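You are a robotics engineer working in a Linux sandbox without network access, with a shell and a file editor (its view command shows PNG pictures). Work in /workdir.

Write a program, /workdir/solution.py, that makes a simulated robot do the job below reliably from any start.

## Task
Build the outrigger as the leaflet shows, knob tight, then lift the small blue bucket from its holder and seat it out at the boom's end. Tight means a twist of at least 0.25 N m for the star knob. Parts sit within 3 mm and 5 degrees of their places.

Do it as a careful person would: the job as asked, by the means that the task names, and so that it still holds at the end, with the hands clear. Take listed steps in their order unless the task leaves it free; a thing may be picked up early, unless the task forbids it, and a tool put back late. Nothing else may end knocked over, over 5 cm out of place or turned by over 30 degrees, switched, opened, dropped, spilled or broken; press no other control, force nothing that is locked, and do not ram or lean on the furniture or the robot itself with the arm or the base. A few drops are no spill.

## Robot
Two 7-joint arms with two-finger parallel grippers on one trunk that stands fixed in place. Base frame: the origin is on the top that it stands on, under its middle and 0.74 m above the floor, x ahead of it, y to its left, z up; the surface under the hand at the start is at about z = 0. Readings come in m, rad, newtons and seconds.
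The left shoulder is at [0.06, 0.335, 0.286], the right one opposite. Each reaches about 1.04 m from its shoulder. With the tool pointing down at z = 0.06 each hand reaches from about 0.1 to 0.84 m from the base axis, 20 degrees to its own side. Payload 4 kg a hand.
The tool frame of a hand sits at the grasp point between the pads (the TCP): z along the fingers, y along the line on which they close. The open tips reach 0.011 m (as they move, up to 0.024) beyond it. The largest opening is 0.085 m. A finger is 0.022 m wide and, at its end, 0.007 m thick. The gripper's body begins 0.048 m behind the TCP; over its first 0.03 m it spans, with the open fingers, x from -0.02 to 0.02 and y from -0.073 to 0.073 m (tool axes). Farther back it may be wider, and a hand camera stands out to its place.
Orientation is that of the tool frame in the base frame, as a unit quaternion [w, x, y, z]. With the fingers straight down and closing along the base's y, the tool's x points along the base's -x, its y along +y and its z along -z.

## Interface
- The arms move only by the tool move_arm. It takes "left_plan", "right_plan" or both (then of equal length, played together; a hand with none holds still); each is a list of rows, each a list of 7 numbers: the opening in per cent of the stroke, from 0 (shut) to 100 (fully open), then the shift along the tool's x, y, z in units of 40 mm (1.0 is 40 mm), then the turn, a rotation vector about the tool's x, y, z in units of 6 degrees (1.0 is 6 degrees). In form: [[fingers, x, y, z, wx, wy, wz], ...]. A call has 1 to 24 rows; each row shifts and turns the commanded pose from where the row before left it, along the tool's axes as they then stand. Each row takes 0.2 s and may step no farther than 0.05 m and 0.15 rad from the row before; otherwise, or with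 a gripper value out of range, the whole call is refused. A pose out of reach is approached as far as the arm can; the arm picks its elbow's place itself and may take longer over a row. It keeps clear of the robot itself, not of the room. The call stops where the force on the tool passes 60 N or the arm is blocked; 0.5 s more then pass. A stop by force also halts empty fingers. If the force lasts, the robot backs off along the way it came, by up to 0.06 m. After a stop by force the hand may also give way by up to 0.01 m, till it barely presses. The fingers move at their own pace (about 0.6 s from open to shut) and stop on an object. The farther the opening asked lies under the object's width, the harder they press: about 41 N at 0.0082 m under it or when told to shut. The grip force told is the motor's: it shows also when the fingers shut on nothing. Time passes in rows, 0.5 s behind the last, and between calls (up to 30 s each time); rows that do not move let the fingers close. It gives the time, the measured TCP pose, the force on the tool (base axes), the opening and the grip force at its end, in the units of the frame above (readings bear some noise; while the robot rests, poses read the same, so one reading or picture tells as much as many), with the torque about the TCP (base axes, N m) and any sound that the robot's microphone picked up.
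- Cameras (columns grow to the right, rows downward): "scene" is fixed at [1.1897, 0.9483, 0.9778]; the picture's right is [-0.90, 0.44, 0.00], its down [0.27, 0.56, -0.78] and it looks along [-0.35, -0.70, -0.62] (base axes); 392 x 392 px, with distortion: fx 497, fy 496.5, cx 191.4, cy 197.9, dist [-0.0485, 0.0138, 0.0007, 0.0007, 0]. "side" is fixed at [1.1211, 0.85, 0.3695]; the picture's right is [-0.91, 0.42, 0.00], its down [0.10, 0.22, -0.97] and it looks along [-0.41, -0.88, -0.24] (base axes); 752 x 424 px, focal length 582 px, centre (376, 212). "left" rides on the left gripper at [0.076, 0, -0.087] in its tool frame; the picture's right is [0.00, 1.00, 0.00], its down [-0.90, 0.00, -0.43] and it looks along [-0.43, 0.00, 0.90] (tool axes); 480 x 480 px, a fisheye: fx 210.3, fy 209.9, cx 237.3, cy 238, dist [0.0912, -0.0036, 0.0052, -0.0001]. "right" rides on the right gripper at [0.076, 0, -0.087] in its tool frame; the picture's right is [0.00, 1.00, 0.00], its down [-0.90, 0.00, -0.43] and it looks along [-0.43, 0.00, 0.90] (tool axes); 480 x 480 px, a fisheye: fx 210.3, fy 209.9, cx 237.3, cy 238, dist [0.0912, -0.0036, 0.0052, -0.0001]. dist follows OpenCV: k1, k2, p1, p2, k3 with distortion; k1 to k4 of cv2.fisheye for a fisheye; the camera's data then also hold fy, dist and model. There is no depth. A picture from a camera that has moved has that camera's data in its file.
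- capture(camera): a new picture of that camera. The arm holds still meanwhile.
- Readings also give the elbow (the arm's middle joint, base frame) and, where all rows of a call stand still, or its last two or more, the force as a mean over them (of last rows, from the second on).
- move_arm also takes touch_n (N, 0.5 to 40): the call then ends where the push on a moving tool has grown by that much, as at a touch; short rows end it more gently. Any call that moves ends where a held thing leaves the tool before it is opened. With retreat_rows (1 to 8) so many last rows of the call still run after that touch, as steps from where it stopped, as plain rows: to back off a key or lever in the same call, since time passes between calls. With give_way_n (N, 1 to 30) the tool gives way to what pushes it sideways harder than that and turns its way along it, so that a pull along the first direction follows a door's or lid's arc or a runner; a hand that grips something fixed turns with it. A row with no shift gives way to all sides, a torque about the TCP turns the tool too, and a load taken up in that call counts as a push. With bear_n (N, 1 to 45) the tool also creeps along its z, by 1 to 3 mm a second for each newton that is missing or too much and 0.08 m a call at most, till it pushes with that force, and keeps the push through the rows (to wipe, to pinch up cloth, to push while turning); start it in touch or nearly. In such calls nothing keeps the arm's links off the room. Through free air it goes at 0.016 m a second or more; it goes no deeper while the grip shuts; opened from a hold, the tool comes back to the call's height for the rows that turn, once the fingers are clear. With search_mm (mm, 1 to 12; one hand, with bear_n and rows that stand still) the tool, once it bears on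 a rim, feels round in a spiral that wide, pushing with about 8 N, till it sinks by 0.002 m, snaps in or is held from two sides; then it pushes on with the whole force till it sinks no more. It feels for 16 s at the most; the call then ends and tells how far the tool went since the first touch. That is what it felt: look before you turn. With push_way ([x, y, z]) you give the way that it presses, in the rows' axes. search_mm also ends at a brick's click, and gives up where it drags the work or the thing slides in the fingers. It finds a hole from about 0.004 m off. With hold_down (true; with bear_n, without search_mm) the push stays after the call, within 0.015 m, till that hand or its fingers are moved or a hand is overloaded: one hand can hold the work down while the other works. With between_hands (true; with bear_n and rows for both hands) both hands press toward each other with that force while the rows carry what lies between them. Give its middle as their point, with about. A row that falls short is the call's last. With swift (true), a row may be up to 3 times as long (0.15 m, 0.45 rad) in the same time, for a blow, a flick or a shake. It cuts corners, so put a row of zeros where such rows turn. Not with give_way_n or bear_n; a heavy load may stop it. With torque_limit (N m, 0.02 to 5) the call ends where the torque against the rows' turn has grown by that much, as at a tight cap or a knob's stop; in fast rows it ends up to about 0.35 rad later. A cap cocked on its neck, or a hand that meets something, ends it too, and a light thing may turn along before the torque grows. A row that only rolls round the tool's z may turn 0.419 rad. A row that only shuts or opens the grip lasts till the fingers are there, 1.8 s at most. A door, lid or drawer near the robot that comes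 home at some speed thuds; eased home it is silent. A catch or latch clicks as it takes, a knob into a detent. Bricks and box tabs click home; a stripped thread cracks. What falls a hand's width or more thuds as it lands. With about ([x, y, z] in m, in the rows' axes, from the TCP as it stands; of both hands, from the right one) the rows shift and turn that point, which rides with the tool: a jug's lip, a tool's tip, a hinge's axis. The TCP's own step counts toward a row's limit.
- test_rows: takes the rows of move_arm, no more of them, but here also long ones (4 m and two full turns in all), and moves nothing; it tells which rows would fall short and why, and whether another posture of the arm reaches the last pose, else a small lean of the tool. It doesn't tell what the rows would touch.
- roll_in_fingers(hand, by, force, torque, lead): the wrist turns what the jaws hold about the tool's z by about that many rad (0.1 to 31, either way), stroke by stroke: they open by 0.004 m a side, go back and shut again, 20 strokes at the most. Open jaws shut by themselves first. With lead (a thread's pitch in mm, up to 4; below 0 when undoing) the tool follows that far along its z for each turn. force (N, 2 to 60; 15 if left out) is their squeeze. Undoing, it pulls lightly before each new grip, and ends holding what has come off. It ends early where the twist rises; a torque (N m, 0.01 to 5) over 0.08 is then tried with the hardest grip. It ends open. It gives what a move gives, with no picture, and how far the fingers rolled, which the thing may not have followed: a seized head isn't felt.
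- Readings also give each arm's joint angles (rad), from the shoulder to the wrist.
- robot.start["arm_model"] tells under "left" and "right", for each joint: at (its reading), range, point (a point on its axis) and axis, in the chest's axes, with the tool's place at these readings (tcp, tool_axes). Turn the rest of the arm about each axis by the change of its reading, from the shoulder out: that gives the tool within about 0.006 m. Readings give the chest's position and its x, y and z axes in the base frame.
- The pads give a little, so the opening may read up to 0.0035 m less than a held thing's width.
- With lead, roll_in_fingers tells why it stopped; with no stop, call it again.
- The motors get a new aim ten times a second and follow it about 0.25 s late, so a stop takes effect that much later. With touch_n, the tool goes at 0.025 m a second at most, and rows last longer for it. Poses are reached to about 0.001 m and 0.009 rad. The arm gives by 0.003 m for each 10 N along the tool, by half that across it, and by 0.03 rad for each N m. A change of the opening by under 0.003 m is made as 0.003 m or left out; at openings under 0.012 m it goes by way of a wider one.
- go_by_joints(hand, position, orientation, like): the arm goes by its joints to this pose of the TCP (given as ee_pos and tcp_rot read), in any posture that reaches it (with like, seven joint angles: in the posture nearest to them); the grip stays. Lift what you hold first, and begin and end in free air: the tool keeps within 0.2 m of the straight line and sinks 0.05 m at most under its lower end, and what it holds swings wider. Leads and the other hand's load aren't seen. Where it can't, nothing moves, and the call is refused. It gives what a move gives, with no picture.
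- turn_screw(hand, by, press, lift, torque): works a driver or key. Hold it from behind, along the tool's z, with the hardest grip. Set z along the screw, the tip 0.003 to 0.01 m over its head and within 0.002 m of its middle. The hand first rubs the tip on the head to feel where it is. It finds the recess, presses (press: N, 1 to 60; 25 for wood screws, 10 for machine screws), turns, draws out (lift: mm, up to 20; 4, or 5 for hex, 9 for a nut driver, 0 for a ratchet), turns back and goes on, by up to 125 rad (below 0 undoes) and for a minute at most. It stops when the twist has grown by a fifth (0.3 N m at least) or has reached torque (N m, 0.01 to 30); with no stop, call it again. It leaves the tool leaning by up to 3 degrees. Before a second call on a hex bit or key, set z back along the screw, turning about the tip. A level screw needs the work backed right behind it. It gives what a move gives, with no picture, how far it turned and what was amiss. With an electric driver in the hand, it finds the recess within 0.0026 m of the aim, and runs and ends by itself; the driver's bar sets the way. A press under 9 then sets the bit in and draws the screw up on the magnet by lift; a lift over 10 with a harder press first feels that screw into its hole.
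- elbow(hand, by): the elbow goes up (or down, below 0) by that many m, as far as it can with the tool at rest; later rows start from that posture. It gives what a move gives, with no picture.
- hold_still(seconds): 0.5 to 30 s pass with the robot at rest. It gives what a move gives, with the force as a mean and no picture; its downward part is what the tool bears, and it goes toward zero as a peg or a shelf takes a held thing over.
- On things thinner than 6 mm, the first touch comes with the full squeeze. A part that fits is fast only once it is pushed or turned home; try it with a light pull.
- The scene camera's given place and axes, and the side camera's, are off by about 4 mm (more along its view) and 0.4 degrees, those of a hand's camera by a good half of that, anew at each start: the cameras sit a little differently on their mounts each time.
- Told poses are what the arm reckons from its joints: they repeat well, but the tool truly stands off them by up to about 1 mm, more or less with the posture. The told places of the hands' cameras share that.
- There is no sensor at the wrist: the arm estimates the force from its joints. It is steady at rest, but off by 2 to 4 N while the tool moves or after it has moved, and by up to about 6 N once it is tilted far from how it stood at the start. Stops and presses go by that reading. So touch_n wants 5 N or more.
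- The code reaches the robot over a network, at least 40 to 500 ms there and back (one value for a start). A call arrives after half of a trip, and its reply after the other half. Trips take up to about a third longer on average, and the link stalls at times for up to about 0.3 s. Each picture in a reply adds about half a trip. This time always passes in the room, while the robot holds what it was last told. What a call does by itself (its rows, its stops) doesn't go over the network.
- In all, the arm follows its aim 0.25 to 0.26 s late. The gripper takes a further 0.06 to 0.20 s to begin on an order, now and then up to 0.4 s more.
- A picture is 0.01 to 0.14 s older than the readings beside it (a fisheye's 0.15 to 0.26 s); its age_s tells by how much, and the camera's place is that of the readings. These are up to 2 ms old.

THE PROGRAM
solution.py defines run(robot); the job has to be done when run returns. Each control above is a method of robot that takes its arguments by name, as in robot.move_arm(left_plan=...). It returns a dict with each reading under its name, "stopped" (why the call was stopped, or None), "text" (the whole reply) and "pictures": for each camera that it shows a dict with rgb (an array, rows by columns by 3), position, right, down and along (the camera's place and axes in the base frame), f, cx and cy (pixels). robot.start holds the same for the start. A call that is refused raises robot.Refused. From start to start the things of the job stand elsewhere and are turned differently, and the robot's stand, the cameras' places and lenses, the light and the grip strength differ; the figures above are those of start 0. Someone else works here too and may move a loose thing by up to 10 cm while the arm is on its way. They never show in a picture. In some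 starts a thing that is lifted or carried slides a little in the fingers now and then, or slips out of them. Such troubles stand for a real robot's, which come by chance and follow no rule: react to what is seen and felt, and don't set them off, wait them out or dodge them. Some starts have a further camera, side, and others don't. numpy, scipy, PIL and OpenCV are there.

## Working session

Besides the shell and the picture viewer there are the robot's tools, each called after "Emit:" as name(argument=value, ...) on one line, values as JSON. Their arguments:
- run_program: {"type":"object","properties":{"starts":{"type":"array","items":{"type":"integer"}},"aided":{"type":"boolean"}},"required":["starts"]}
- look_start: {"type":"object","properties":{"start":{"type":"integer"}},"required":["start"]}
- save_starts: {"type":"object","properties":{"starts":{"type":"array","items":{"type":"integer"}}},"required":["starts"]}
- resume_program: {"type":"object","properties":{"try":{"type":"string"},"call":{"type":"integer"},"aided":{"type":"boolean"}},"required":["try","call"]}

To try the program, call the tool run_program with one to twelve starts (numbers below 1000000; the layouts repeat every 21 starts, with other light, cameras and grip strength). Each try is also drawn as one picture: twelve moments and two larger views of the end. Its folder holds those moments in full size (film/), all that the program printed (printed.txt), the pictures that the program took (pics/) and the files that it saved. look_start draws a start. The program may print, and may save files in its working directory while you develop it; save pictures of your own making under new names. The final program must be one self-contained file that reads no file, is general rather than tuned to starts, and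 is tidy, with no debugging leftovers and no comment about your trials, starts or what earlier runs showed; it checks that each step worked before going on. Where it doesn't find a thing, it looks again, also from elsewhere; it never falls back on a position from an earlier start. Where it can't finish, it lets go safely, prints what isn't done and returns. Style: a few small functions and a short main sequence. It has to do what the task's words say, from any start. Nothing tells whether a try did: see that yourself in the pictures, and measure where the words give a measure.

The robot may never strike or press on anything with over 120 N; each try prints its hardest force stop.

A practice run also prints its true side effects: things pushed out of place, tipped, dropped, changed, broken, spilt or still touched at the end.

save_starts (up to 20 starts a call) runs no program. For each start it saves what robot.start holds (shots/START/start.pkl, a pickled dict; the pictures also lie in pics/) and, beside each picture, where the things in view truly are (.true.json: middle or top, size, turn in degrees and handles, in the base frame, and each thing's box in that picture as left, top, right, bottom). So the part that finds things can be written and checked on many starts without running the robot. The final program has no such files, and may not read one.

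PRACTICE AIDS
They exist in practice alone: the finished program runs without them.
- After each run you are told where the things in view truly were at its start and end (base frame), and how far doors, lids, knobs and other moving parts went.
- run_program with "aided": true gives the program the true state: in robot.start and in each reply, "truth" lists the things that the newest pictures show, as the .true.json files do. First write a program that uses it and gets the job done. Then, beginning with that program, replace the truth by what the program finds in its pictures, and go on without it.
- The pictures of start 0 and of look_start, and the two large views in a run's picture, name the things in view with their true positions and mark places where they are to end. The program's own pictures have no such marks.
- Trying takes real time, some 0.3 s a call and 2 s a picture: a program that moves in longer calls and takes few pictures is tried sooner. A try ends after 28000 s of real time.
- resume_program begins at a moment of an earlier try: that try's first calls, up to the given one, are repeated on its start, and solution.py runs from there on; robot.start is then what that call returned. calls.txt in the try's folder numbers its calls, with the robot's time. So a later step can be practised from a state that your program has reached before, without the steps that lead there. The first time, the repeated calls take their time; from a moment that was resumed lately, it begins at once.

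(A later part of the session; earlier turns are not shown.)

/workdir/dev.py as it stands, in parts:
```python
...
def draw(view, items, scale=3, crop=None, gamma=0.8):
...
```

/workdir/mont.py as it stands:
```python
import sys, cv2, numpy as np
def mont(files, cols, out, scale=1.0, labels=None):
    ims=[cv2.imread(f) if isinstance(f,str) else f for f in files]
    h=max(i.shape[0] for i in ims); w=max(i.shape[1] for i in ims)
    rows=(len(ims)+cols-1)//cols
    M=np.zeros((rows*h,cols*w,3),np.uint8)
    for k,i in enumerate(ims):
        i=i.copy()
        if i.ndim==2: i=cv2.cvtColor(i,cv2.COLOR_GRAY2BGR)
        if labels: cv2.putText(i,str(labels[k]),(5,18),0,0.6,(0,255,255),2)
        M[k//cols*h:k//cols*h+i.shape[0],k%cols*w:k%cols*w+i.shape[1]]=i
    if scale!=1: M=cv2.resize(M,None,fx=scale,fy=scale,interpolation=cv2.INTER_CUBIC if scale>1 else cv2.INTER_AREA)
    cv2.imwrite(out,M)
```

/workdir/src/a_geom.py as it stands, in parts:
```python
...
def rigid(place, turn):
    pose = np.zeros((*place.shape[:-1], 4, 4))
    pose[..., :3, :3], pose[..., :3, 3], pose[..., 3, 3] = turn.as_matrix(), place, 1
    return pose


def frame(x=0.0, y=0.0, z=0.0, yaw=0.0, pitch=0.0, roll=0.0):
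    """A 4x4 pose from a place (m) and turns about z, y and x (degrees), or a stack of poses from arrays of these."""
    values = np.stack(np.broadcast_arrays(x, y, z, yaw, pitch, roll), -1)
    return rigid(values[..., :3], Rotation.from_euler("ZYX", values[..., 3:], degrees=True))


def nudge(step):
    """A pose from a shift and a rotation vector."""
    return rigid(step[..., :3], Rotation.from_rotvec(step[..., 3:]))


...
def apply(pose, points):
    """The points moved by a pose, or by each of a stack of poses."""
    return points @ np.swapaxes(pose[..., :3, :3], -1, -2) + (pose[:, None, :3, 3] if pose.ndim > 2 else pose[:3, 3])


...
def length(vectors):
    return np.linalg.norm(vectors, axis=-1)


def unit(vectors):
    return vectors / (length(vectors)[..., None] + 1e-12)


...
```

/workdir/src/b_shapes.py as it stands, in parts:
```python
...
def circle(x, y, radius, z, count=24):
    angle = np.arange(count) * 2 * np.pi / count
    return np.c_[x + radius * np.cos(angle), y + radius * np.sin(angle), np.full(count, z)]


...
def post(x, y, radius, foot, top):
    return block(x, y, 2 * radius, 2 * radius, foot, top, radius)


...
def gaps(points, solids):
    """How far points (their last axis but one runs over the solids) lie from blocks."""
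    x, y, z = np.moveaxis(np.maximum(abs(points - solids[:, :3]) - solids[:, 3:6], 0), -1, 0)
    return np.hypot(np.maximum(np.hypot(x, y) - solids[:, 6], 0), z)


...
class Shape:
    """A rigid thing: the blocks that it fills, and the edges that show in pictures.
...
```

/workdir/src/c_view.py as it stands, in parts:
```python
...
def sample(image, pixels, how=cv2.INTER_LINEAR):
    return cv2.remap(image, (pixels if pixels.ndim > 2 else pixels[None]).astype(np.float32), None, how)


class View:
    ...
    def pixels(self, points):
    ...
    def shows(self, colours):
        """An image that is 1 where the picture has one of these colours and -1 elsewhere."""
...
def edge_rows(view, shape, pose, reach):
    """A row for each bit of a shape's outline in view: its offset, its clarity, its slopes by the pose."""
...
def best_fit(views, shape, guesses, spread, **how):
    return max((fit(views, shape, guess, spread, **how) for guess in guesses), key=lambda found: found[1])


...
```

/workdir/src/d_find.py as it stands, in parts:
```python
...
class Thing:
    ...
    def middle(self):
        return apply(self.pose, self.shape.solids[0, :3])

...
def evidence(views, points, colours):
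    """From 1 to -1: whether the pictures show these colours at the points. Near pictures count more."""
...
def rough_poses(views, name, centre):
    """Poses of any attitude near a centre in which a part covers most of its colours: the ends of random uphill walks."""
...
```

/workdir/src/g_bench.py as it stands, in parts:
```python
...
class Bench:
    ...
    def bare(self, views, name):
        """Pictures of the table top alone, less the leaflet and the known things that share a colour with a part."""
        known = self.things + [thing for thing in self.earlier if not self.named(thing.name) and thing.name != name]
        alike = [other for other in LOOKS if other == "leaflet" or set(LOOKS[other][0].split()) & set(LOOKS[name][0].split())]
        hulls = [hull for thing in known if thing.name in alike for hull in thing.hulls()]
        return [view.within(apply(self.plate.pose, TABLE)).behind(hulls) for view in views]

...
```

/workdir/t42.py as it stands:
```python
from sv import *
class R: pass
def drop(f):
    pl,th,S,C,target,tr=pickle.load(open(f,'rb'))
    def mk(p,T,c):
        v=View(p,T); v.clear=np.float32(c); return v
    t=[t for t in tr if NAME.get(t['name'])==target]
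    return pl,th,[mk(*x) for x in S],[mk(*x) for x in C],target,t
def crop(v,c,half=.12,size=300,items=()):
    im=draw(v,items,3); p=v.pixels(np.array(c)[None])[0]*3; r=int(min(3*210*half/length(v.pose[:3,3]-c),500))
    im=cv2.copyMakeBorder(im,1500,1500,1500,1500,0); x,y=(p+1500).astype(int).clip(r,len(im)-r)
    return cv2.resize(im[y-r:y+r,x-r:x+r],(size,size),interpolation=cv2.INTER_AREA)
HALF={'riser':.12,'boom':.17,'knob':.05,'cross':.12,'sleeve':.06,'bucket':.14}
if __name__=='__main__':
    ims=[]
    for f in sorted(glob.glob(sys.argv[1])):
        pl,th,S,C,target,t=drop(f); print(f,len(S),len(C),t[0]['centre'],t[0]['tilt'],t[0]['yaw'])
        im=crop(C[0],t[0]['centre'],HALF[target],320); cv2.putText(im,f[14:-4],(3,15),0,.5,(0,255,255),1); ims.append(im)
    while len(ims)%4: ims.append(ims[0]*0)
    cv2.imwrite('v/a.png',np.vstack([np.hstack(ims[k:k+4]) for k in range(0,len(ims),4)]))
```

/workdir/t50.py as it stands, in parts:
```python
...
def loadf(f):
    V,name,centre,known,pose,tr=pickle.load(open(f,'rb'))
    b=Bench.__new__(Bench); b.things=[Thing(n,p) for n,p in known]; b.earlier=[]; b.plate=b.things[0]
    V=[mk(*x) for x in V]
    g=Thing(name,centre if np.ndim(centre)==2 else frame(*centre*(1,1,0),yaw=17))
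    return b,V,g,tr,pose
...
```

View /workdir/runs/040_start4006/fit68_fallen_bucket.jpg

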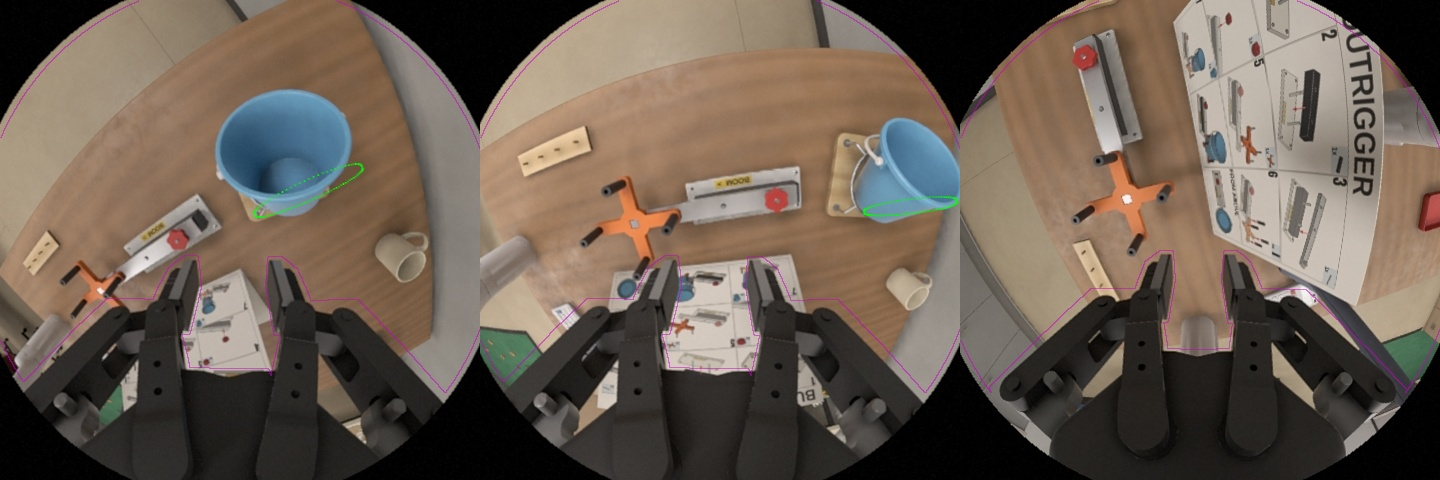

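```bash
cd /workdir && cat t50.py | head -40; ls runs/*/fallen*.pkl | wc -l; grep -l "fallen.*bucket" runs/*/log.txt; grep -h "fallen.*bucket" runs/*/log.txt | cut -c1-150 | head -40
```

```text
# finder test on saved fallenNN.pkl (old and new formats), without a useful guess
from t42 import *
HC={'riser':.016,'boom':.0125,'cross':.024,'bucket':.068,'sleeve':.029,'knob':.009}
def desc(t): T=t.pose; return f"tilt {np.degrees(np.arccos(T[2,2].clip(-1,1))):.0f} {'T' if t.tumbled else 'up'}"
def mk(p,T,c):
    v=View(p,T); v.clear=np.float32(c); return v
def loadf(f):
    V,name,centre,known,pose,tr=pickle.load(open(f,'rb'))
    b=Bench.__new__(Bench); b.things=[Thing(n,p) for n,p in known]; b.earlier=[]; b.plate=b.things[0]
    V=[mk(*x) for x in V]
    g=Thing(name,centre if np.ndim(centre)==2 else frame(*centre*(1,1,0),yaw=17))
    return b,V,g,tr,pose
if __name__=='__main__':
  fs=sorted(sum((glob.glob(a) for a in sys.argv[2:]),[])); k=int(sys.argv[1])
  for f in fs if k>1 else fs[k::2]:
    b,V,g,tr,old=loadf(f); t0=time.time(); B=b.bare(V,g.name)
    s,x=fallen(V,B,g)
    ev=evidence(V,apply(x.pose,surface(x.shape)[0]),LOOKS[g.name][0]).mean(); eb=evidence(B,apply(x.pose,surface(x.shape)[0]),LOOKS[g.name][0]).mean()
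    e=length(apply(x.pose,np.array([0,0,HC[g.name]]))-tr[0]['centre'])*1000 if tr else -1
    print(f[5:-4],g.name,f'from {length((g.middle()-tr[0]["centre"])[:2])*1000 if tr else -1:.0f} share {s:.2f} ev {ev:.2f} {eb:.2f} err {e:.0f} z {x.middle()[2]*1000:.0f}',desc(x),'true',tr and tr[0].get('tilt',0),f'{time.time()-t0:.0f}s',flush=True)
351
runs/032_start233/log.txt
runs/032_start238/log.txt
runs/032_start246/log.txt
runs/040_start4001/log.txt
runs/040_start4006/log.txt
fallen[58] bucket 3 views share 0.99 [-240.  -68.   42.] tilt 0 slopes [-0.  0.] T TRUE tilt 0 err [-0.  1.  3.]
fallen[59] bucket 3 views share 0.97 [-242.  -68.   38.] tilt 1 slopes [-0.  1.] T TRUE tilt 0 err [ 0. -0. -1.]
fallen[63] bucket 3 views share 1.04 [323. 134.  25.] tilt 0 slopes [0. 0.] up TRUE tilt 0 err [-0.  0. -0.]
fallen[67] bucket 3 views share 0.23 [231.  40.  93.] tilt 90 slopes [-90.  -0.] T TRUE tilt 55 err [-32.  30. -65.]
fallen[68] bucket 3 views share 0.17 [202.  38. 108.] tilt 62 slopes [-50.  26.] T TRUE tilt 34 err [ 43.   1. -48.]
fallen[55] bucket 3 views share 0.92 [-278.  -14.   38.] tilt 1 slopes [-0. -1.] T TRUE tilt 0 err [-0.  2. -1.]
fallen[56] bucket 3 views share 0.98 [-277.  -14.  253.] tilt 180 slopes [0. 0.] T TRUE tilt 0 err [  0.   3. 128.]
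fallen[43] bucket 3 views share 0.89 [-222.  -25.   38.] tilt 0 slopes [-0. -0.] T TRUE tilt 0 err [ 0. -1. -1.]
fallen[44] bucket 3 views share 0.97 [-221.  -24.  254.] tilt 179 slopes [ 1. -0.] T TRUE tilt 0 err [  1.   0. 129.]
fallen[51] bucket 3 views share 0.94 [-263.    5.   41.] tilt 0 slopes [-0. -0.] up TRUE tilt 0 err [-1.  2.  2.]
fallen[52] bucket 3 views share 0.98 [-266.    6.   38.] tilt 0 slopes [ 0. -0.] up TRUE tilt 0 err [ 0. -0. -1.]
fallen[68] bucket 3 views share 0.23 [-284.  -70.   75.] tilt 62 slopes [-11. -60.] T TRUE tilt 41 err [18.  2. -4.]
fallen[69] bucket 3 views share 0.12 [-279.  -44.   25.] tilt 0 slopes [0. 0.] up TRUE tilt 41 err [ 26.  10. -31.]
```

```bash
cd /workdir && cat > t83.py <<'EOF'
from t50 import *
import dev
fs=['runs/040_start4006/fallen68.pkl','runs/032_start233/fallen67.pkl','runs/032_start233/fallen68.pkl','runs/032_start238/fallen56.pkl','runs/032_start233/fallen63.pkl']
ims=[]
for f in fs:
    if not os.path.exists(f): print('no',f); continue
    b,V,g,tr,old=loadf(f); B=b.bare(V,'bucket'); t=time.time()
    R=rough_poses(B,'bucket',g.middle())
    c=apply(R,np.array([[0,0,.068]]))[:,0]
    print(f,'true tilt',tr[0].get('tilt'),'err',(length(c-tr[0]['centre'])*1000).round()[:8],'tilt',np.degrees(np.arccos(R[:,2,2])).round()[:8],round(time.time()-t))
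    ims.append(np.hstack([draw(v,[(SHAPES['bucket'],R[0])],1) for v in B]))
cv2.imwrite('v/o.jpg',np.vstack(ims)[:, :]); 
EOF
python3 t83.py
```

```text
runs/040_start4006/fallen68.pkl true tilt 41 err [65. 58. 61. 31. 63. 30. 73. 93.] tilt [ 80.  75. 115. 158.  68. 157.  91.  78.] 2
runs/032_start233/fallen67.pkl true tilt 55 err [27. 11. 33. 19. 28. 27. 19. 21.] tilt [94. 78. 50. 31. 61. 56. 75. 75.] 2
runs/032_start233/fallen68.pkl true tilt 34 err [17. 20. 43. 16. 30. 28. 29. 28.] tilt [69. 79. 64. 69. 87. 64. 60. 58.] 2
runs/032_start238/fallen56.pkl true tilt 0 err [39. 31. 33. 31. 40. 38. 36. 27.] tilt [50. 67. 62. 63. 59. 80. 80. 41.] 2
runs/032_start233/fallen63.pkl true tilt 0 err [47. 50. 41. 42. 48. 37. 39. 42.] tilt [60. 62. 62. 65. 72. 60. 62. 57.] 2
```

View /workdir/v/o.jpg

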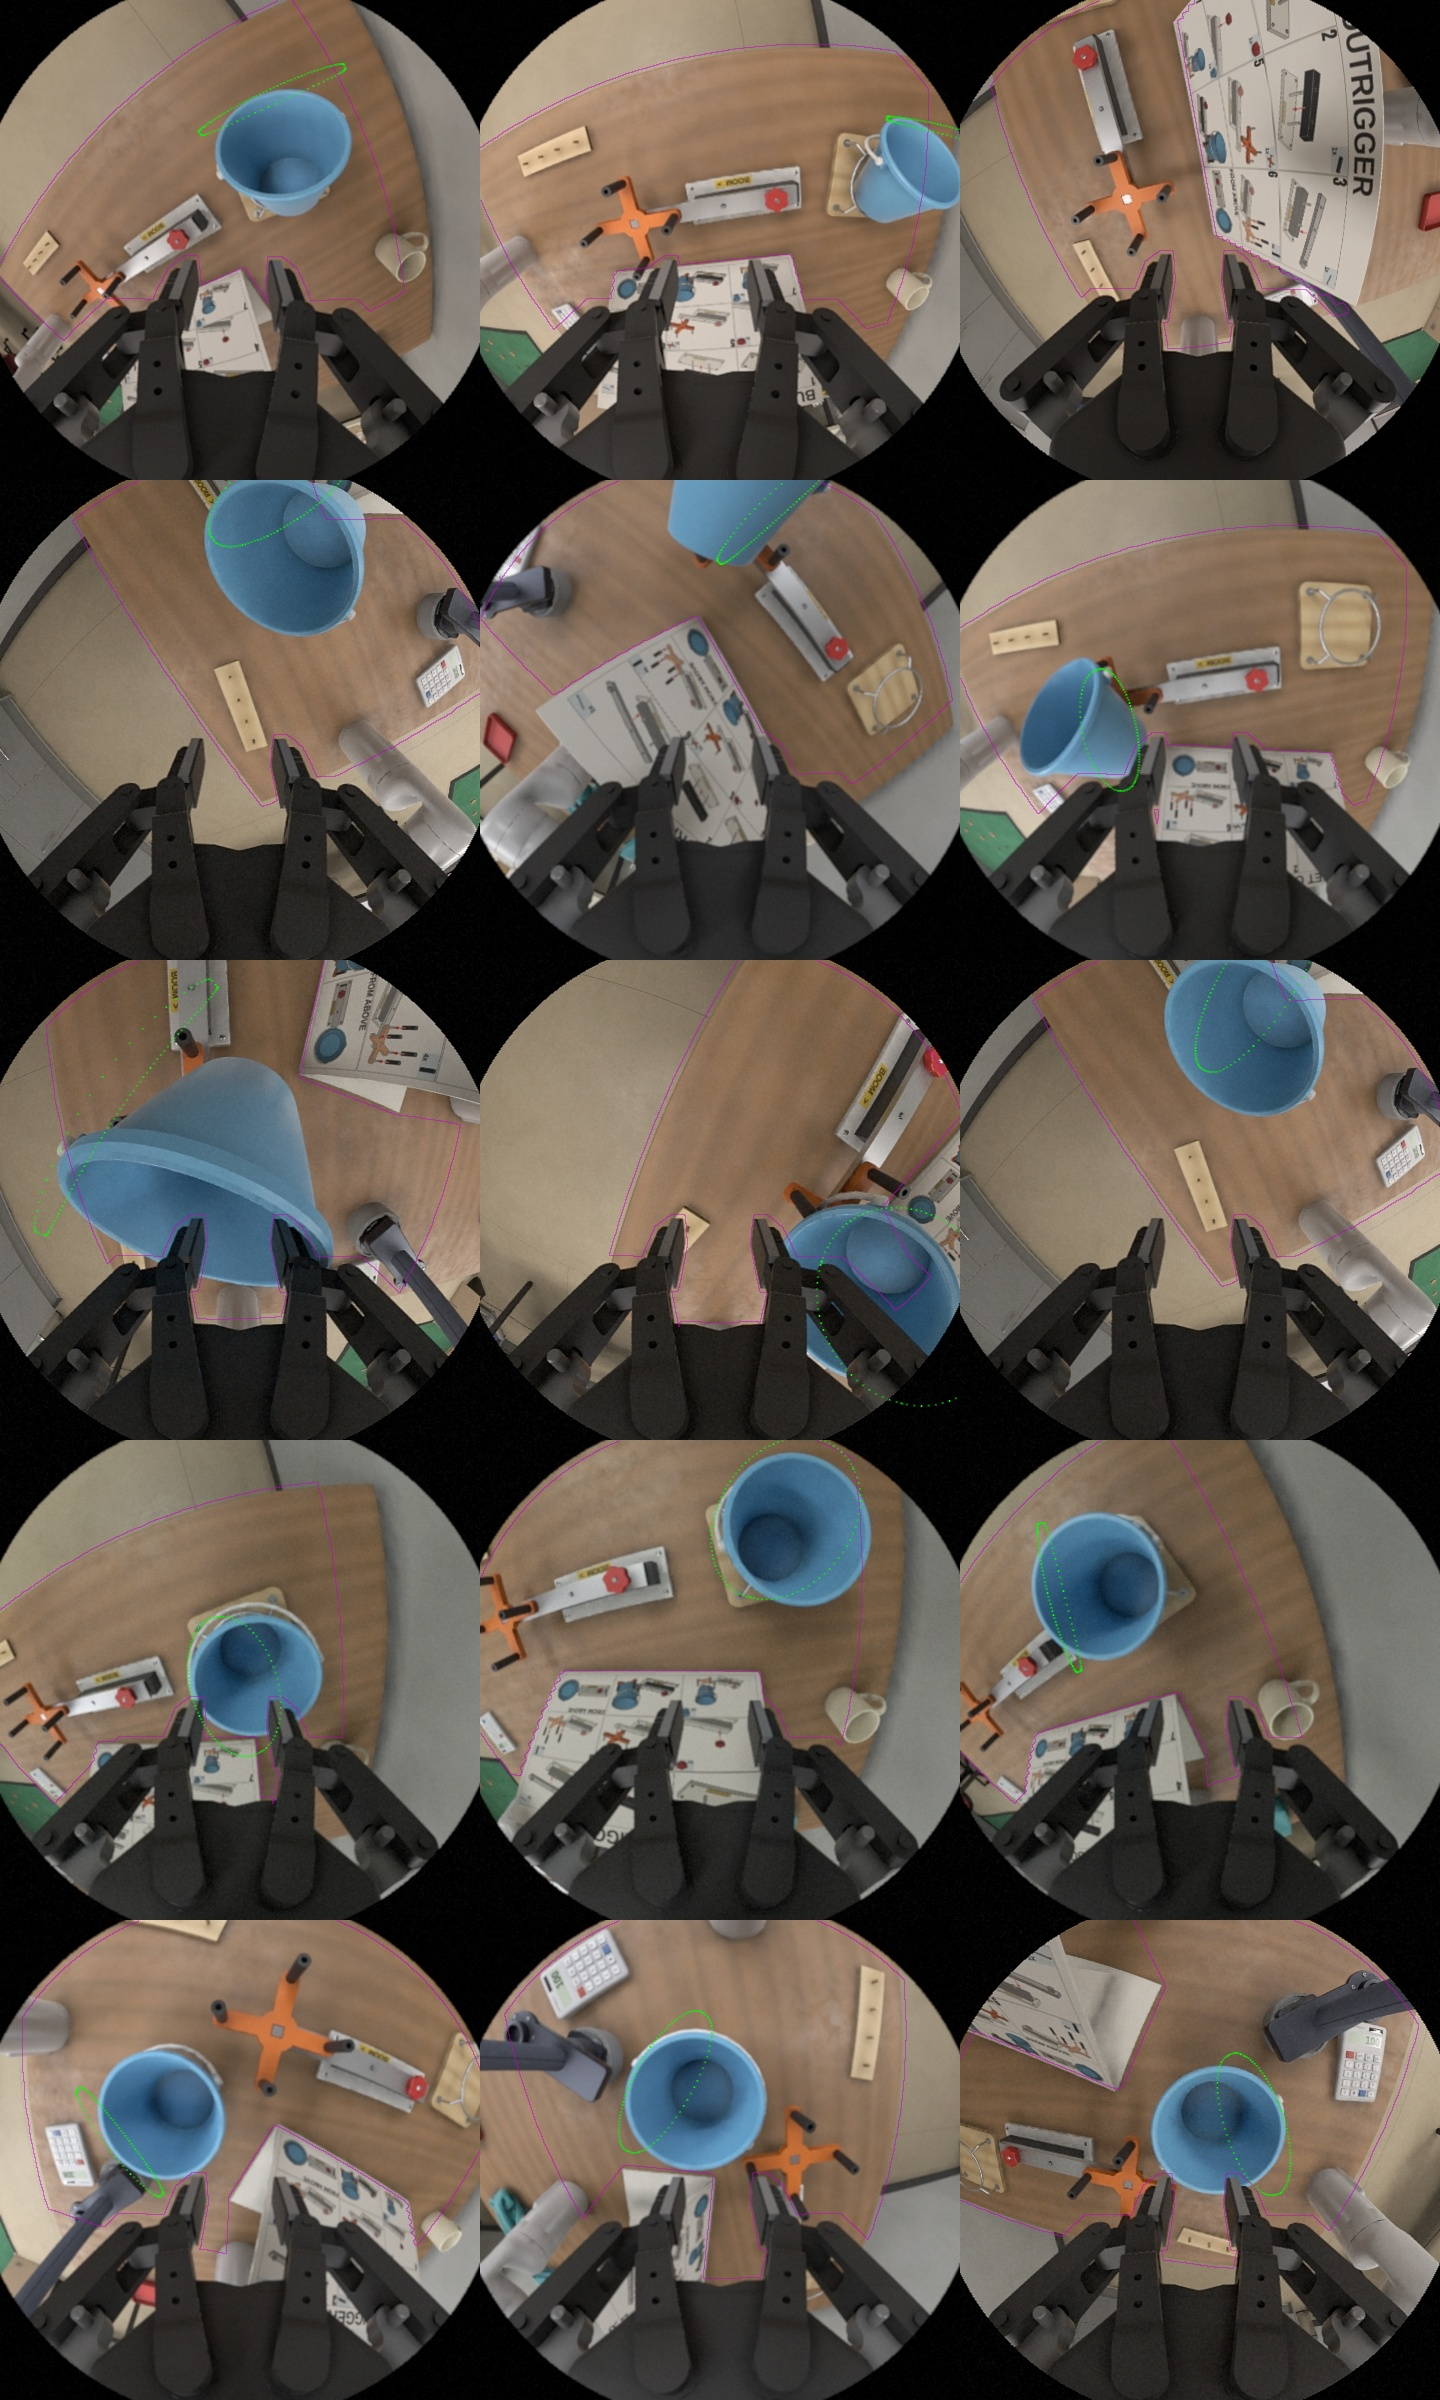

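```bash
cd /workdir && cat > t84.py <<'EOF'
from t50 import *
# true rim pose by brute force, then the cone radii
ims=[]
for f in ['runs/040_start4006/fallen68.pkl','runs/032_start233/fallen67.pkl']:
    b,V,g,tr,old=loadf(f); c=tr[0]['centre']; tilt=tr[0]['tilt']
    G=[frame(*c)@frame(yaw=y)@frame(pitch=t)@frame(z=-.068+dz) for y in range(0,360,10) for t in(tilt,tilt-20) for dz in(-.01,0,.01)]
    pose,s=best_fit(V,SHAPES['bucket'],G,FREE,reaches=(16,10,6,4,2.5,1.5)); print(f,s,np.degrees(np.arccos(pose[2,2])),(apply(pose,np.array([0,0,.068]))-c)*1000)
    pickle.dump(pose,open('v/'+f.split('/')[1]+'_bucket.pkl','wb'))
    res=[]
    for r0 in np.arange(.05,.064,.001):
        for r1 in np.arange(.071,.079,.001):
            sh=Shape(SHAPES['bucket'].solids[:1],[((circle(0,0,r1,.125,96),circle(0,0,r0,0,96)),BLUE)])
            rows=np.vstack([edge_rows(v,sh,pose,2) for v in V]); res.append((np.mean((rows[:,1]>.3)&(abs(rows[:,0])<.7)),r0,r1))
    print(np.round(sorted(res)[-4:],3).tolist()); _,r0,r1=max(res)
    sh=Shape(SHAPES['bucket'].solids[:1],[((circle(0,0,r1,.125,96),circle(0,0,r0,0,96)),BLUE)]+list(SHAPES['bucket'].edges))
    ims.append(np.hstack([draw(v,[(sh,pose)],2)[:640] for v in V[:2]]))
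cv2.imwrite('v/o.jpg',np.vstack(ims))
EOF
python3 t84.py
```

```text
runs/040_start4006/fallen68.pkl 0.8789473684210526 40.59449316696342 [-1.16  0.2   0.06]
[[0.33, 0.055, 0.072], [0.33, 0.055, 0.078], [0.332, 0.055, 0.074], [0.343, 0.055, 0.073]]
runs/032_start233/fallen67.pkl 0.8148148148148148 54.320326993601746 [ 0.94 -0.41  0.43]
[[0.327, 0.055, 0.073], [0.341, 0.054, 0.075], [0.342, 0.054, 0.074], [0.349, 0.055, 0.074]]
```

View /workdir/v/o.jpg

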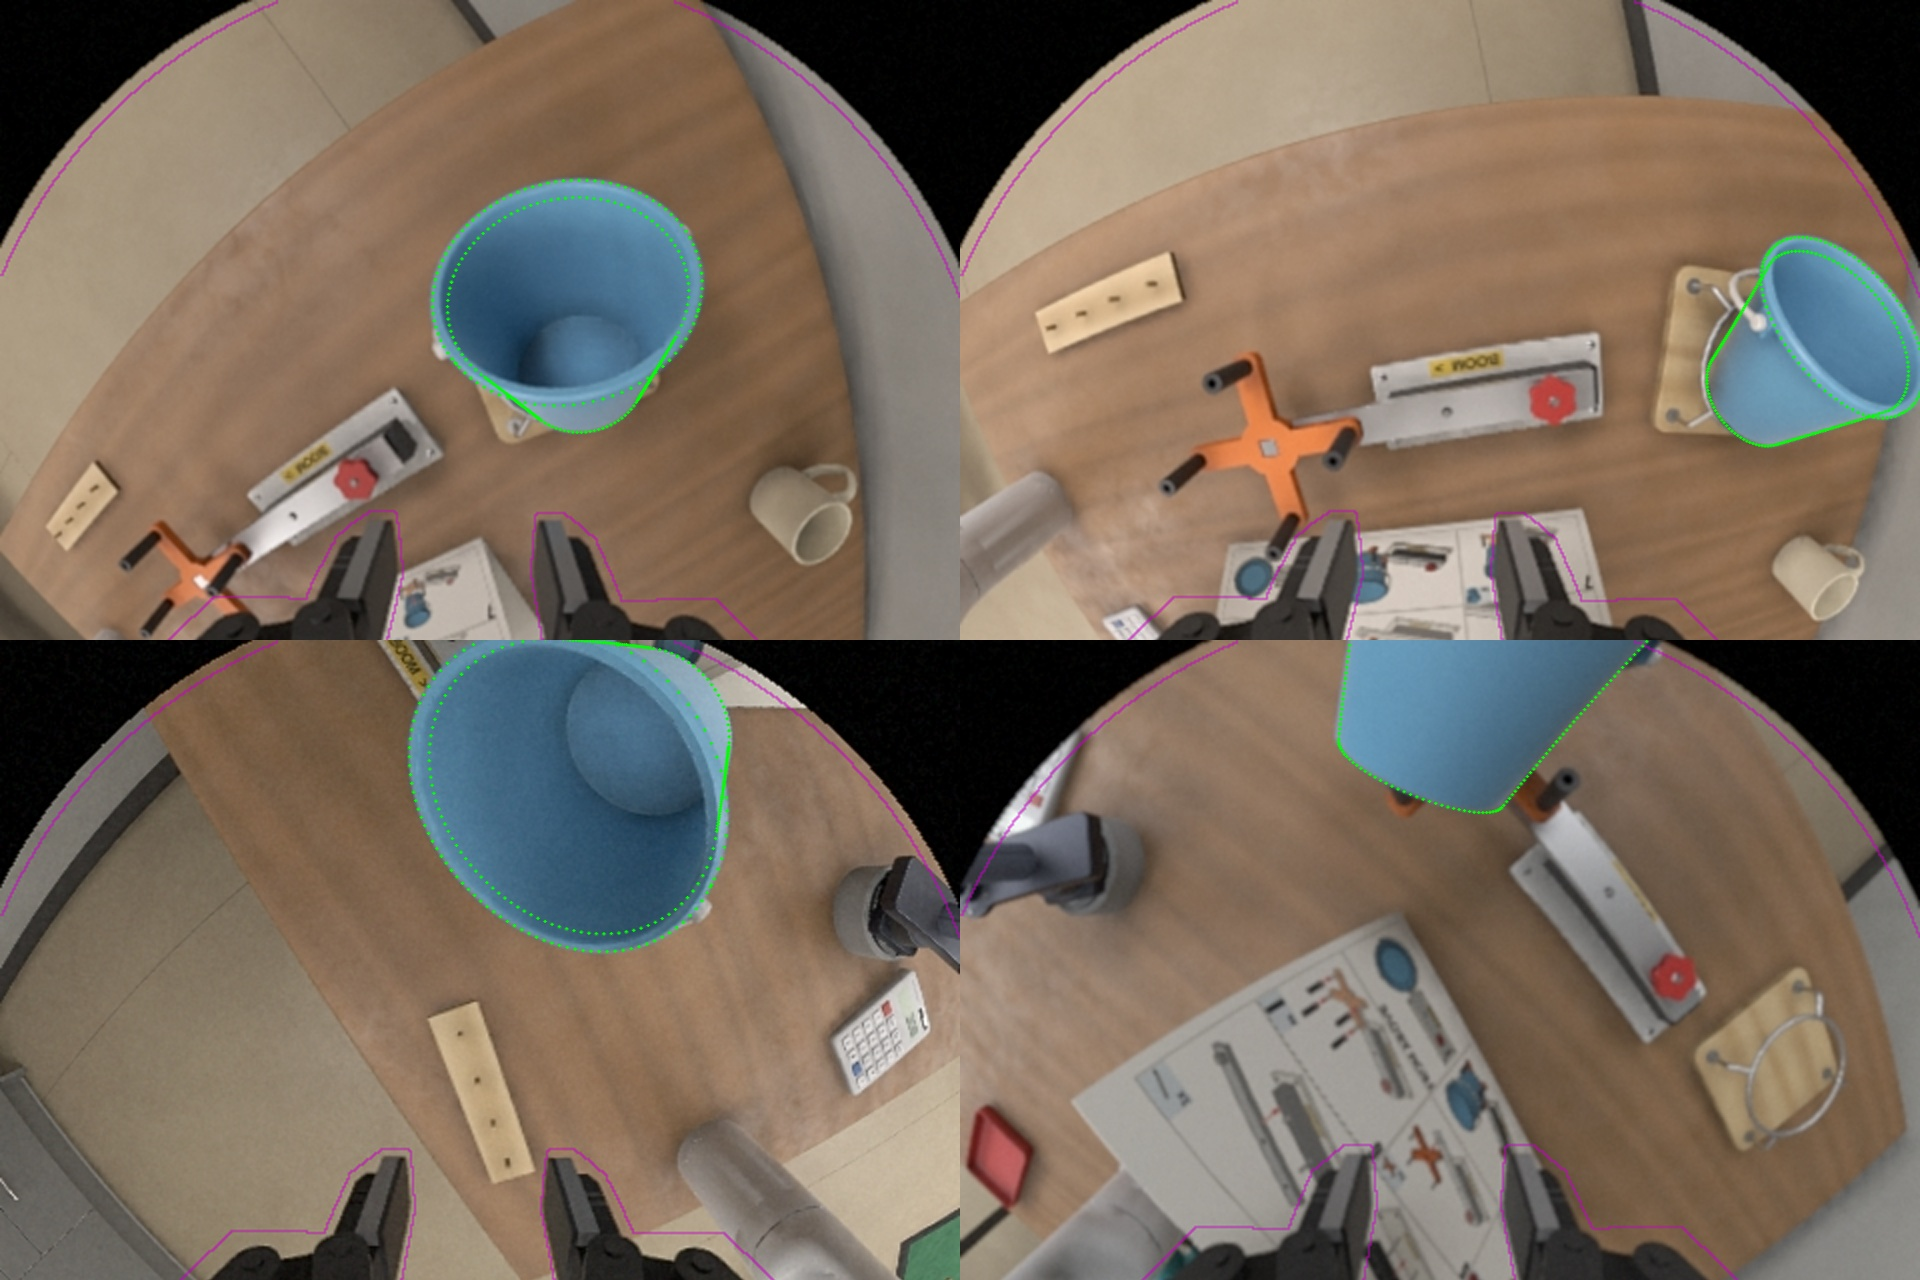

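```bash
cd /workdir && cat > t85.py <<'EOF'
from t50 import *
import dev
fs=[f for f in sorted(glob.glob('runs/0*/fallen*.pkl')) if os.path.exists(f.replace('fallen','fit').replace('.pkl','_fallen_bucket.jpg'))]
CONE=Shape([post(0, 0, 0.0565 + 0.15 * z, z, z + 0.018) for z in np.arange(7) * 0.018] + [post(0, 0, 0.079, 0.126, 0.136)])
def mksurf(N,fps):
  @functools.cache
  def surface(shape):
    if shape is SHAPES['bucket']: shape=CONE
    def gap(points): return gaps(points[:, None], shape.solids).min(1)
    cloud = RANDOM.uniform(shape.skin.min(0) - 0.001, shape.skin.max(0) + 0.001, (200000, 3))
    points = cloud[abs(gap(cloud) - 0.0004) < 0.0004]
    if fps:
        chosen, distances = [0], np.inf
        while len(chosen) < N:
            distances = np.minimum(distances, length(points - points[chosen[-1]])); chosen.append(distances.argmax())
        points=points[chosen]
    points=points[:N]
    return points, unit(np.transpose([gap(points + 1e-4 * axis) - gap(points) for axis in np.eye(3)]))
  return surface
def analytic(shape):
    k=np.arange(240)+.5; a=k*2.39996; r=np.sqrt(.055**2+k/240*(.077**2-.055**2)); z=(r-.055)/.022*.135
    P=[np.c_[r*np.cos(a),r*np.sin(a),z]]; Nn=[unit(np.c_[np.cos(a),np.sin(a),-.16+0*a])]
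    for R,h,n,s in((.055,0,40,-1),(.079,.135,83,1)):
        k=np.arange(n)+.5; a=k*2.39996; r=R*np.sqrt(k/n); P.append(np.c_[r*np.cos(a),r*np.sin(a),h+0*a]); Nn.append(np.tile([0,0,s],(n,1)))
    return np.vstack(P),np.vstack(Nn)
if __name__=='__main__':
 for label,sf in(('fps300',mksurf(300,1)),('analytic',analytic)):
  dev.surface=sf; print(label)
  for f in fs:
    b,V,g,tr,old=loadf(f); B=b.bare(V,'bucket'); t=time.time()
    R=dev.rough_poses(B,'bucket',g.middle())
    c=apply(R,np.array([[0,0,.068]]))[:,0]; pose,s=best_fit(V,SHAPES['bucket'],R,FREE,reaches=(10,6,4,2.5,1.5))
    print(f[9:],'true',tr[0].get('tilt'),'err',(length(c-tr[0]['centre'])*1000).round()[:4],'tilt',np.degrees(np.arccos(R[:,2,2])).round()[:6],'->',round(s,2),round(length(apply(pose,np.array([0,0,.068]))-tr[0]['centre'])*1000))
EOF
python3 t85.py
```

```text
fps300
start233/fallen58.pkl true 0 err [77. 77. 81. 76.] tilt [175. 175. 179. 170. 167. 171.] -> 0.9 130
start233/fallen59.pkl true 0 err [64. 65. 55. 60.] tilt [169. 170. 177. 171. 171. 167.] -> 0.96 129
start233/fallen63.pkl true 0 err [63. 53. 45. 49.] tilt [163. 173. 171. 166. 166. 171.] -> 0.98 130
start233/fallen67.pkl true 55 err [10.  6.  6.  7.] tilt [53. 53. 62. 52. 51. 62.] -> 0.83 1
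start233/fallen68.pkl true 34 err [30. 34. 23. 25.] tilt [ 49.  54. 158. 152.  64.  52.] -> 0.2 46
start238/fallen55.pkl true 0 err [76. 72. 76. 76.] tilt [158. 158. 159. 163. 157. 158.] -> 0.91 128
start238/fallen56.pkl true 0 err [57. 61. 54. 58.] tilt [160. 158. 156. 156.  14. 153.] -> 0.98 128
start246/fallen43.pkl true 0 err [80. 77. 75. 76.] tilt [160. 161. 165. 167. 171. 159.] -> 0.62 129
start246/fallen44.pkl true 0 err [65. 45. 46. 63.] tilt [163. 157. 155. 155. 159. 166.] -> 0.82 128
start4001/fallen51.pkl true 0 err [97. 72. 82. 73.] tilt [139. 147. 133. 136. 144. 150.] -> 0.66 113
start4001/fallen52.pkl true 0 err [68. 49. 55. 53.] tilt [157. 158. 162. 162. 157. 153.] -> 0.98 129
start4006/fallen68.pkl true 41 err [49. 51. 50. 51.] tilt [166. 171. 164. 169. 164. 169.] -> 0.23 73
start4006/fallen69.pkl true 41 err [50. 51. 49. 45.] tilt [166. 165. 153. 170. 165. 166.] -> 0.81 2
analytic
start233/fallen58.pkl true 0 err [79. 77. 80. 85.] tilt [170. 173. 168. 164. 173. 169.] -> 0.93 130
start233/fallen59.pkl true 0 err [63. 65. 66. 67.] tilt [168. 167. 172. 177. 154. 167.] -> 0.94 128
start233/fallen63.pkl true 0 err [41. 47. 45. 40.] tilt [ 40. 157. 151. 154. 160. 163.] -> 0.99 130
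start233/fallen67.pkl true 55 err [5. 3. 2. 3.] tilt [51. 54. 57. 56. 47. 55.] -> 0.82 1
start233/fallen68.pkl true 34 err [32. 23. 26. 42.] tilt [157. 159. 159.  29. 162. 168.] -> 0.15 73
start238/fallen55.pkl true 0 err [76. 77. 78. 76.] tilt [157. 159. 157. 163. 158. 154.] -> 0.92 3
start238/fallen56.pkl true 0 err [25. 55. 48. 61.] tilt [ 15. 164. 161. 160. 169. 164.] -> 0.97 128
start246/fallen43.pkl true 0 err [76. 78. 78. 71.] tilt [161. 156. 155. 155. 165. 164.] -> 0.86 129
start246/fallen44.pkl true 0 err [11. 35. 37. 39.] tilt [ 17. 147. 150. 144. 144. 142.] -> 0.79 1
start4001/fallen51.pkl true 0 err [87. 83. 61. 79.] tilt [146. 146. 144. 132. 144. 142.] -> 0.51 130
start4001/fallen52.pkl true 0 err [64. 32. 47. 49.] tilt [160.  92. 152. 170. 152. 150.] -> 0.96 129
start4006/fallen68.pkl true 41 err [49. 56.  8. 64.] tilt [153. 156.  33. 163. 166. 153.] -> 0.86 1
start4006/fallen69.pkl true 41 err [11.  7. 12. 18.] tilt [ 32.  40.  48.  50.  46. 138.] -> 0.81 1
```

```bash
cd /workdir && cat > t86.py <<'EOF'
from t85 import *
orig=dev.surface
def rough_poses(views, name, centre):
    colours, (points, normals) = LOOKS[name][0], dev.surface(SHAPES[name])
    middle, images = points.mean(0), [view.shows(colours) * view.clear for view in views]
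    points, levers = points - middle, np.sqrt(points.var(0).sum() - points.var(0))
    ceiling, steepest = (0.2, -0.3) if name == "bucket" else (0.1, -1)
    def cover(poses):
        total, placed = 0, apply(poses, points)
        for view, image in zip(views, images):
            rays = apply(inv(poses), view.pose[None, :3, 3]) - points
            total += (sample(image, view.pixels(placed)) * (rays * normals).sum(2).clip(0) / length(rays) ** 3).mean(1)
        return total * (poses[:, 2, 3] < ceiling) * (poses[:, 2, 2] >= steepest) / (1 - 50 * placed[..., 2].min(1).clip(max=0))
    places = RANDOM.uniform((-0.2, -0.2, 0.005), (0.2, 0.2, ceiling), (30000, 3)) + centre * (1, 1, 0)
    places = places[np.argsort(-evidence(views, places, colours)[0])[:600]]
    poses = rigid(places, Rotation.random(len(places), random_state=RANDOM))
    scores = cover(poses)
    for stride in np.geomspace(0.02, 0.001, 200):
        steps = RANDOM.normal(0, stride, (len(poses), 6)) * RANDOM.integers(0, 2, (len(poses), 6))
        tried = poses @ nudge(steps / np.r_[1, 1, 1, levers])
        gains = cover(tried) - scores
        poses[gains > 0], scores = tried[gains > 0], scores + gains.clip(0)
        best = np.argsort(-scores)[:max(int(0.97 * len(poses)), 16)]
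        poses, scores = poses[best], scores[best]
    return poses @ frame(*-middle)
if __name__=='__main__':
 for label,sf in(('fps300',mksurf(300,1)),('rand300',mksurf(300,0)),('analytic',analytic)):
  dev.surface=sf; print(label)
  for f in fs:
    b,V,g,tr,old=loadf(f); B=b.bare(V,'bucket'); t=time.time()
    R=rough_poses(B,'bucket',g.middle())
    c=apply(R,np.array([[0,0,.068]]))[:,0]; pose,s=best_fit(V,SHAPES['bucket'],R,FREE,reaches=(10,6,4,2.5,1.5))
    print(f[9:],'true',tr[0].get('tilt'),'err',(length(c-tr[0]['centre'])*1000).round()[:4],'tilt',np.degrees(np.arccos(R[:,2,2])).round()[:6],'->',round(s,2),round(length(apply(pose,np.array([0,0,.068]))-tr[0]['centre'])*1000))
EOF
python3 t86.py
```

```text
fps300
start233/fallen58.pkl true 0 err [38. 36. 35. 36.] tilt [35. 36. 37. 36. 37. 33.] -> 0.92 10
start233/fallen59.pkl true 0 err [21. 29. 21. 29.] tilt [21. 23. 19. 26. 26. 25.] -> 0.97 1
start233/fallen63.pkl true 0 err [18. 38.  5. 32.] tilt [13. 32.  5. 37. 29. 27.] -> 0.95 0
start233/fallen67.pkl true 55 err [2. 2. 4. 3.] tilt [57. 57. 58. 58. 50. 51.] -> 0.81 1
start233/fallen68.pkl true 34 err [35. 21. 10. 26.] tilt [56. 61. 26. 64. 31. 32.] -> 0.36 40
start238/fallen55.pkl true 0 err [28. 35. 35. 28.] tilt [38. 43. 35. 37. 27. 29.] -> 0.9 2
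start238/fallen56.pkl true 0 err [ 6.  3.  9. 12.] tilt [10.  5.  7. 14. 15. 12.] -> 0.99 3
start246/fallen43.pkl true 0 err [35. 36. 33. 32.] tilt [39. 42. 36. 42. 41. 40.] -> 0.45 23
start246/fallen44.pkl true 0 err [11. 31. 11.  3.] tilt [10. 34. 13.  3. 35. 10.] -> 0.97 2
start4001/fallen51.pkl true 0 err [103.  98.  84.  96.] tilt [13. 13. 23. 24. 40. 37.] -> 0.34 66
start4001/fallen52.pkl true 0 err [18. 14.  4. 16.] tilt [15. 16. 10. 16. 12.  7.] -> 0.98 1
start4006/fallen68.pkl true 41 err [11. 12. 15.  9.] tilt [34. 36. 35. 39. 37. 38.] -> 0.87 1
start4006/fallen69.pkl true 41 err [11. 10.  7. 11.] tilt [35. 35. 37. 33. 33. 34.] -> 0.83 1
rand300
start233/fallen58.pkl true 0 err [78. 91. 89. 69.] tilt [66. 70. 66. 68. 69. 69.] -> 0.2 61
start233/fallen59.pkl true 0 err [59. 60. 68. 55.] tilt [63. 68. 63. 76. 86. 66.] -> 0.13 15
start233/fallen63.pkl true 0 err [52. 66. 45. 49.] tilt [70. 67. 68. 68. 73. 71.] -> 0.16 75
start233/fallen67.pkl true 55 err [25. 29. 27. 22.] tilt [58. 59. 59. 58. 61. 62.] -> 0.8 1
start233/fallen68.pkl true 34 err [29. 30. 33. 18.] tilt [69. 66. 69. 84. 75. 27.] -> 0.22 35
start238/fallen55.pkl true 0 err [70. 70. 57. 63.] tilt [68. 82. 90. 69. 88. 62.] -> 0.2 45
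start238/fallen56.pkl true 0 err [46. 43. 40. 53.] tilt [72. 71. 72. 66. 72. 90.] -> 0.16 3
start246/fallen43.pkl true 0 err [94. 68. 65. 60.] tilt [22. 62. 64. 68. 65. 61.] -> 0.19 66
start246/fallen44.pkl true 0 err [74. 68. 58. 51.] tilt [61. 58. 57. 62. 69. 68.] -> 0.12 22
start4001/fallen51.pkl true 0 err [113. 105. 103. 107.] tilt [14. 14. 33. 19. 19. 44.] -> 0.3 72
start4001/fallen52.pkl true 0 err [54. 52. 46. 47.] tilt [67. 69. 72. 74. 71. 82.] -> 0.11 21
start4006/fallen68.pkl true 41 err [41. 55. 55. 41.] tilt [63. 83. 83. 82. 65. 87.] -> 0.2 19
start4006/fallen69.pkl true 41 err [19. 20. 21. 21.] tilt [76. 80. 76. 81. 84. 74.] -> 0.78 2
analytic
start233/fallen58.pkl true 0 err [14. 10. 17. 30.] tilt [18. 12. 19. 32. 12. 16.] -> 0.95 3
start233/fallen59.pkl true 0 err [ 4.  7. 10. 13.] tilt [ 5.  7.  9. 12. 11. 13.] -> 0.96 1
start233/fallen63.pkl true 0 err [ 7.  8. 14. 13.] tilt [ 4.  7. 11. 11. 14. 12.] -> 0.98 0
start233/fallen67.pkl true 55 err [3. 1. 2. 1.] tilt [58. 56. 54. 58. 57. 58.] -> 0.82 1
start233/fallen68.pkl true 34 err [44. 47. 42. 23.] tilt [38. 27. 49. 61. 33. 35.] -> 0.12 42
start238/fallen55.pkl true 0 err [33. 29. 30. 14.] tilt [43. 39. 32. 23. 43. 39.] -> 0.9 3
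start238/fallen56.pkl true 0 err [3. 7. 6. 4.] tilt [1. 6. 9. 5. 6. 7.] -> 0.99 3
start246/fallen43.pkl true 0 err [19. 17. 24. 22.] tilt [24. 23. 32. 22. 40. 30.] -> 0.89 1
start246/fallen44.pkl true 0 err [2. 4. 6. 7.] tilt [ 2.  4.  7.  7.  6. 12.] -> 0.97 1
start4001/fallen51.pkl true 0 err [48. 55. 41. 49.] tilt [57. 65. 45. 25. 53. 53.] -> 0.91 4
start4001/fallen52.pkl true 0 err [ 3.  4. 12.  8.] tilt [ 2.  4. 10.  6.  8. 10.] -> 0.98 1
start4006/fallen68.pkl true 41 err [12.  7.  8.  6.] tilt [36. 36. 35. 36. 34. 35.] -> 0.87 1
start4006/fallen69.pkl true 41 err [ 4.  9. 10.  3.] tilt [41. 35. 35. 42. 35. 41.] -> 0.82 1
```

```bash
cd /workdir && cp -r src old/src_040 && ls runs/0{32,33,38,40}_*/fallen*.pkl | wc -l && (timeout 560 python3 t50.py 0 'runs/040_*/fallen*.pkl' 'runs/038_start[12]0[0-1]*/fallen*.pkl' 'runs/038_start20[2-9]*/fallen*.pkl' 'runs/033_*/fallen*.pkl' > v/base0.txt &  timeout 560 python3 t50.py 1 'runs/040_*/fallen*.pkl' 'runs/038_start[12]0[0-1]*/fallen*.pkl' 'runs/038_start20[2-9]*/fallen*.pkl' 'runs/033_*/fallen*.pkl' > v/base1.txt; wait); cat v/base?.txt | wc -l; grep -n "survey\|fallen\|TROUBLE" runs/040_start4005/log.txt | cut -c1-260 | tail -32 | head -24
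```

```text
262
146
311:fit_part TROUBLE there is no clear way for the right arm
328:fallen[71] riser 3 views share 0.80 [ 66. -75.  19.] tilt 90 slopes [ 0. 90.] T TRUE tilt 90 err [ 1.  0. -0.]
332:fallen[72] riser 3 views share 0.89 [ 66. -75.  19.] tilt 90 slopes [ 0. 90.] T TRUE tilt 90 err [ 1.  0. -0.]
343:fallen[75] riser 3 views share 0.80 [ 66. -75.  19.] tilt 90 slopes [-0. 90.] T TRUE tilt 90 err [ 1.  0. -0.]
347:fallen[76] riser 3 views share 0.86 [ 66. -76.  19.] tilt 90 slopes [ -0. -90.] T TRUE tilt 90 err [ 0. -0. -0.]
348:survey 8 views; plate [ 330.41 -155.59   -1.19   -0.01   -0.      0.09]; plate* [0, 0, 0, 0]; leaflet [137, 254, 1, 16]; bucket [-222, -25, 15, 2]; holder [-222, -25, 1, 2]; strip [380, -175, 1, 0]; cross [507, 39, 1, 7]; knob [46, -113, 1, 30]; boom [66, 
363:hand_over TROUBLE there is no clear way for the right arm
364:set_aside TROUBLE there is no clear way for the right arm
365:fit_part TROUBLE there is no clear way for the right arm
384:fallen[81] riser 3 views share 0.84 [ 66. -76.  19.] tilt 90 slopes [ 0. 90.] T TRUE tilt 90 err [ 1. -0. -0.]
388:fallen[82] riser 3 views share 0.89 [ 66. -76.  19.] tilt 90 slopes [-0. 90.] T TRUE tilt 90 err [-0. -0.  0.]
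399:fallen[85] riser 3 views share 0.82 [ 67. -77.  19.] tilt 90 slopes [ -0. -90.] T TRUE tilt 90 err [ 0.  0. -0.]
403:fallen[86] riser 3 views share 0.90 [ 67. -77.  19.] tilt 90 slopes [  0. -90.] T TRUE tilt 90 err [-0.  0. -0.]
404:survey 8 views; plate [ 330.29 -155.26   -1.3    -0.01   -0.      0.  ]; plate* [0, 0, 0, 0]; leaflet [137, 254, 1, 16]; bucket [-222, -26, 15, 3]; holder [-222, -26, 1, 3]; strip [379, -175, 1, 0]; cross [508, 40, 1, 8]; knob [46, -113, 1, 30]; boom [66, 
416:hand_over TROUBLE the held thing left the tool
417:set_aside TROUBLE the held thing left the tool
418:fit_part TROUBLE the held thing left the tool
430:fallen[91] riser 3 views share 0.99 [358. -57.  19.] tilt 90 slopes [ -0. -90.] T TRUE tilt 90 err [ 0. -0.  0.]
432:fallen[92] riser 3 views share 0.99 [358. -57.  19.] tilt 90 slopes [ -0. -90.] T TRUE tilt 90 err [ 0. -0.  0.]
434:fallen[93] riser 3 views share 0.99 [358. -57.  19.] tilt 90 slopes [ -0. -90.] T TRUE tilt 90 err [ 0. -0.  0.]
438:fallen[95] sleeve 3 views share 0.50 [353.   9.   9.] tilt 90 slopes [90. -0.] T TRUE tilt 90 err [-101.   46.   -0.]
442:fallen[96] sleeve 3 views share 0.31 [348.  -4.   9.] tilt 90 slopes [ 0. 90.] T TRUE tilt 90 err [-106.   33.   -0.]
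443:fallen[97] sleeve 3 views share 0.49 [353.   9.   9.] tilt 90 slopes [ -0. -90.] T TRUE tilt 90 err [-101.   46.   -0.]
447:fallen[98] sleeve 3 views share 0.31 [349.  -1.   9.] tilt 90 slopes [90.  0.] T TRUE tilt 90 err [-105.   36.   -0.]
```

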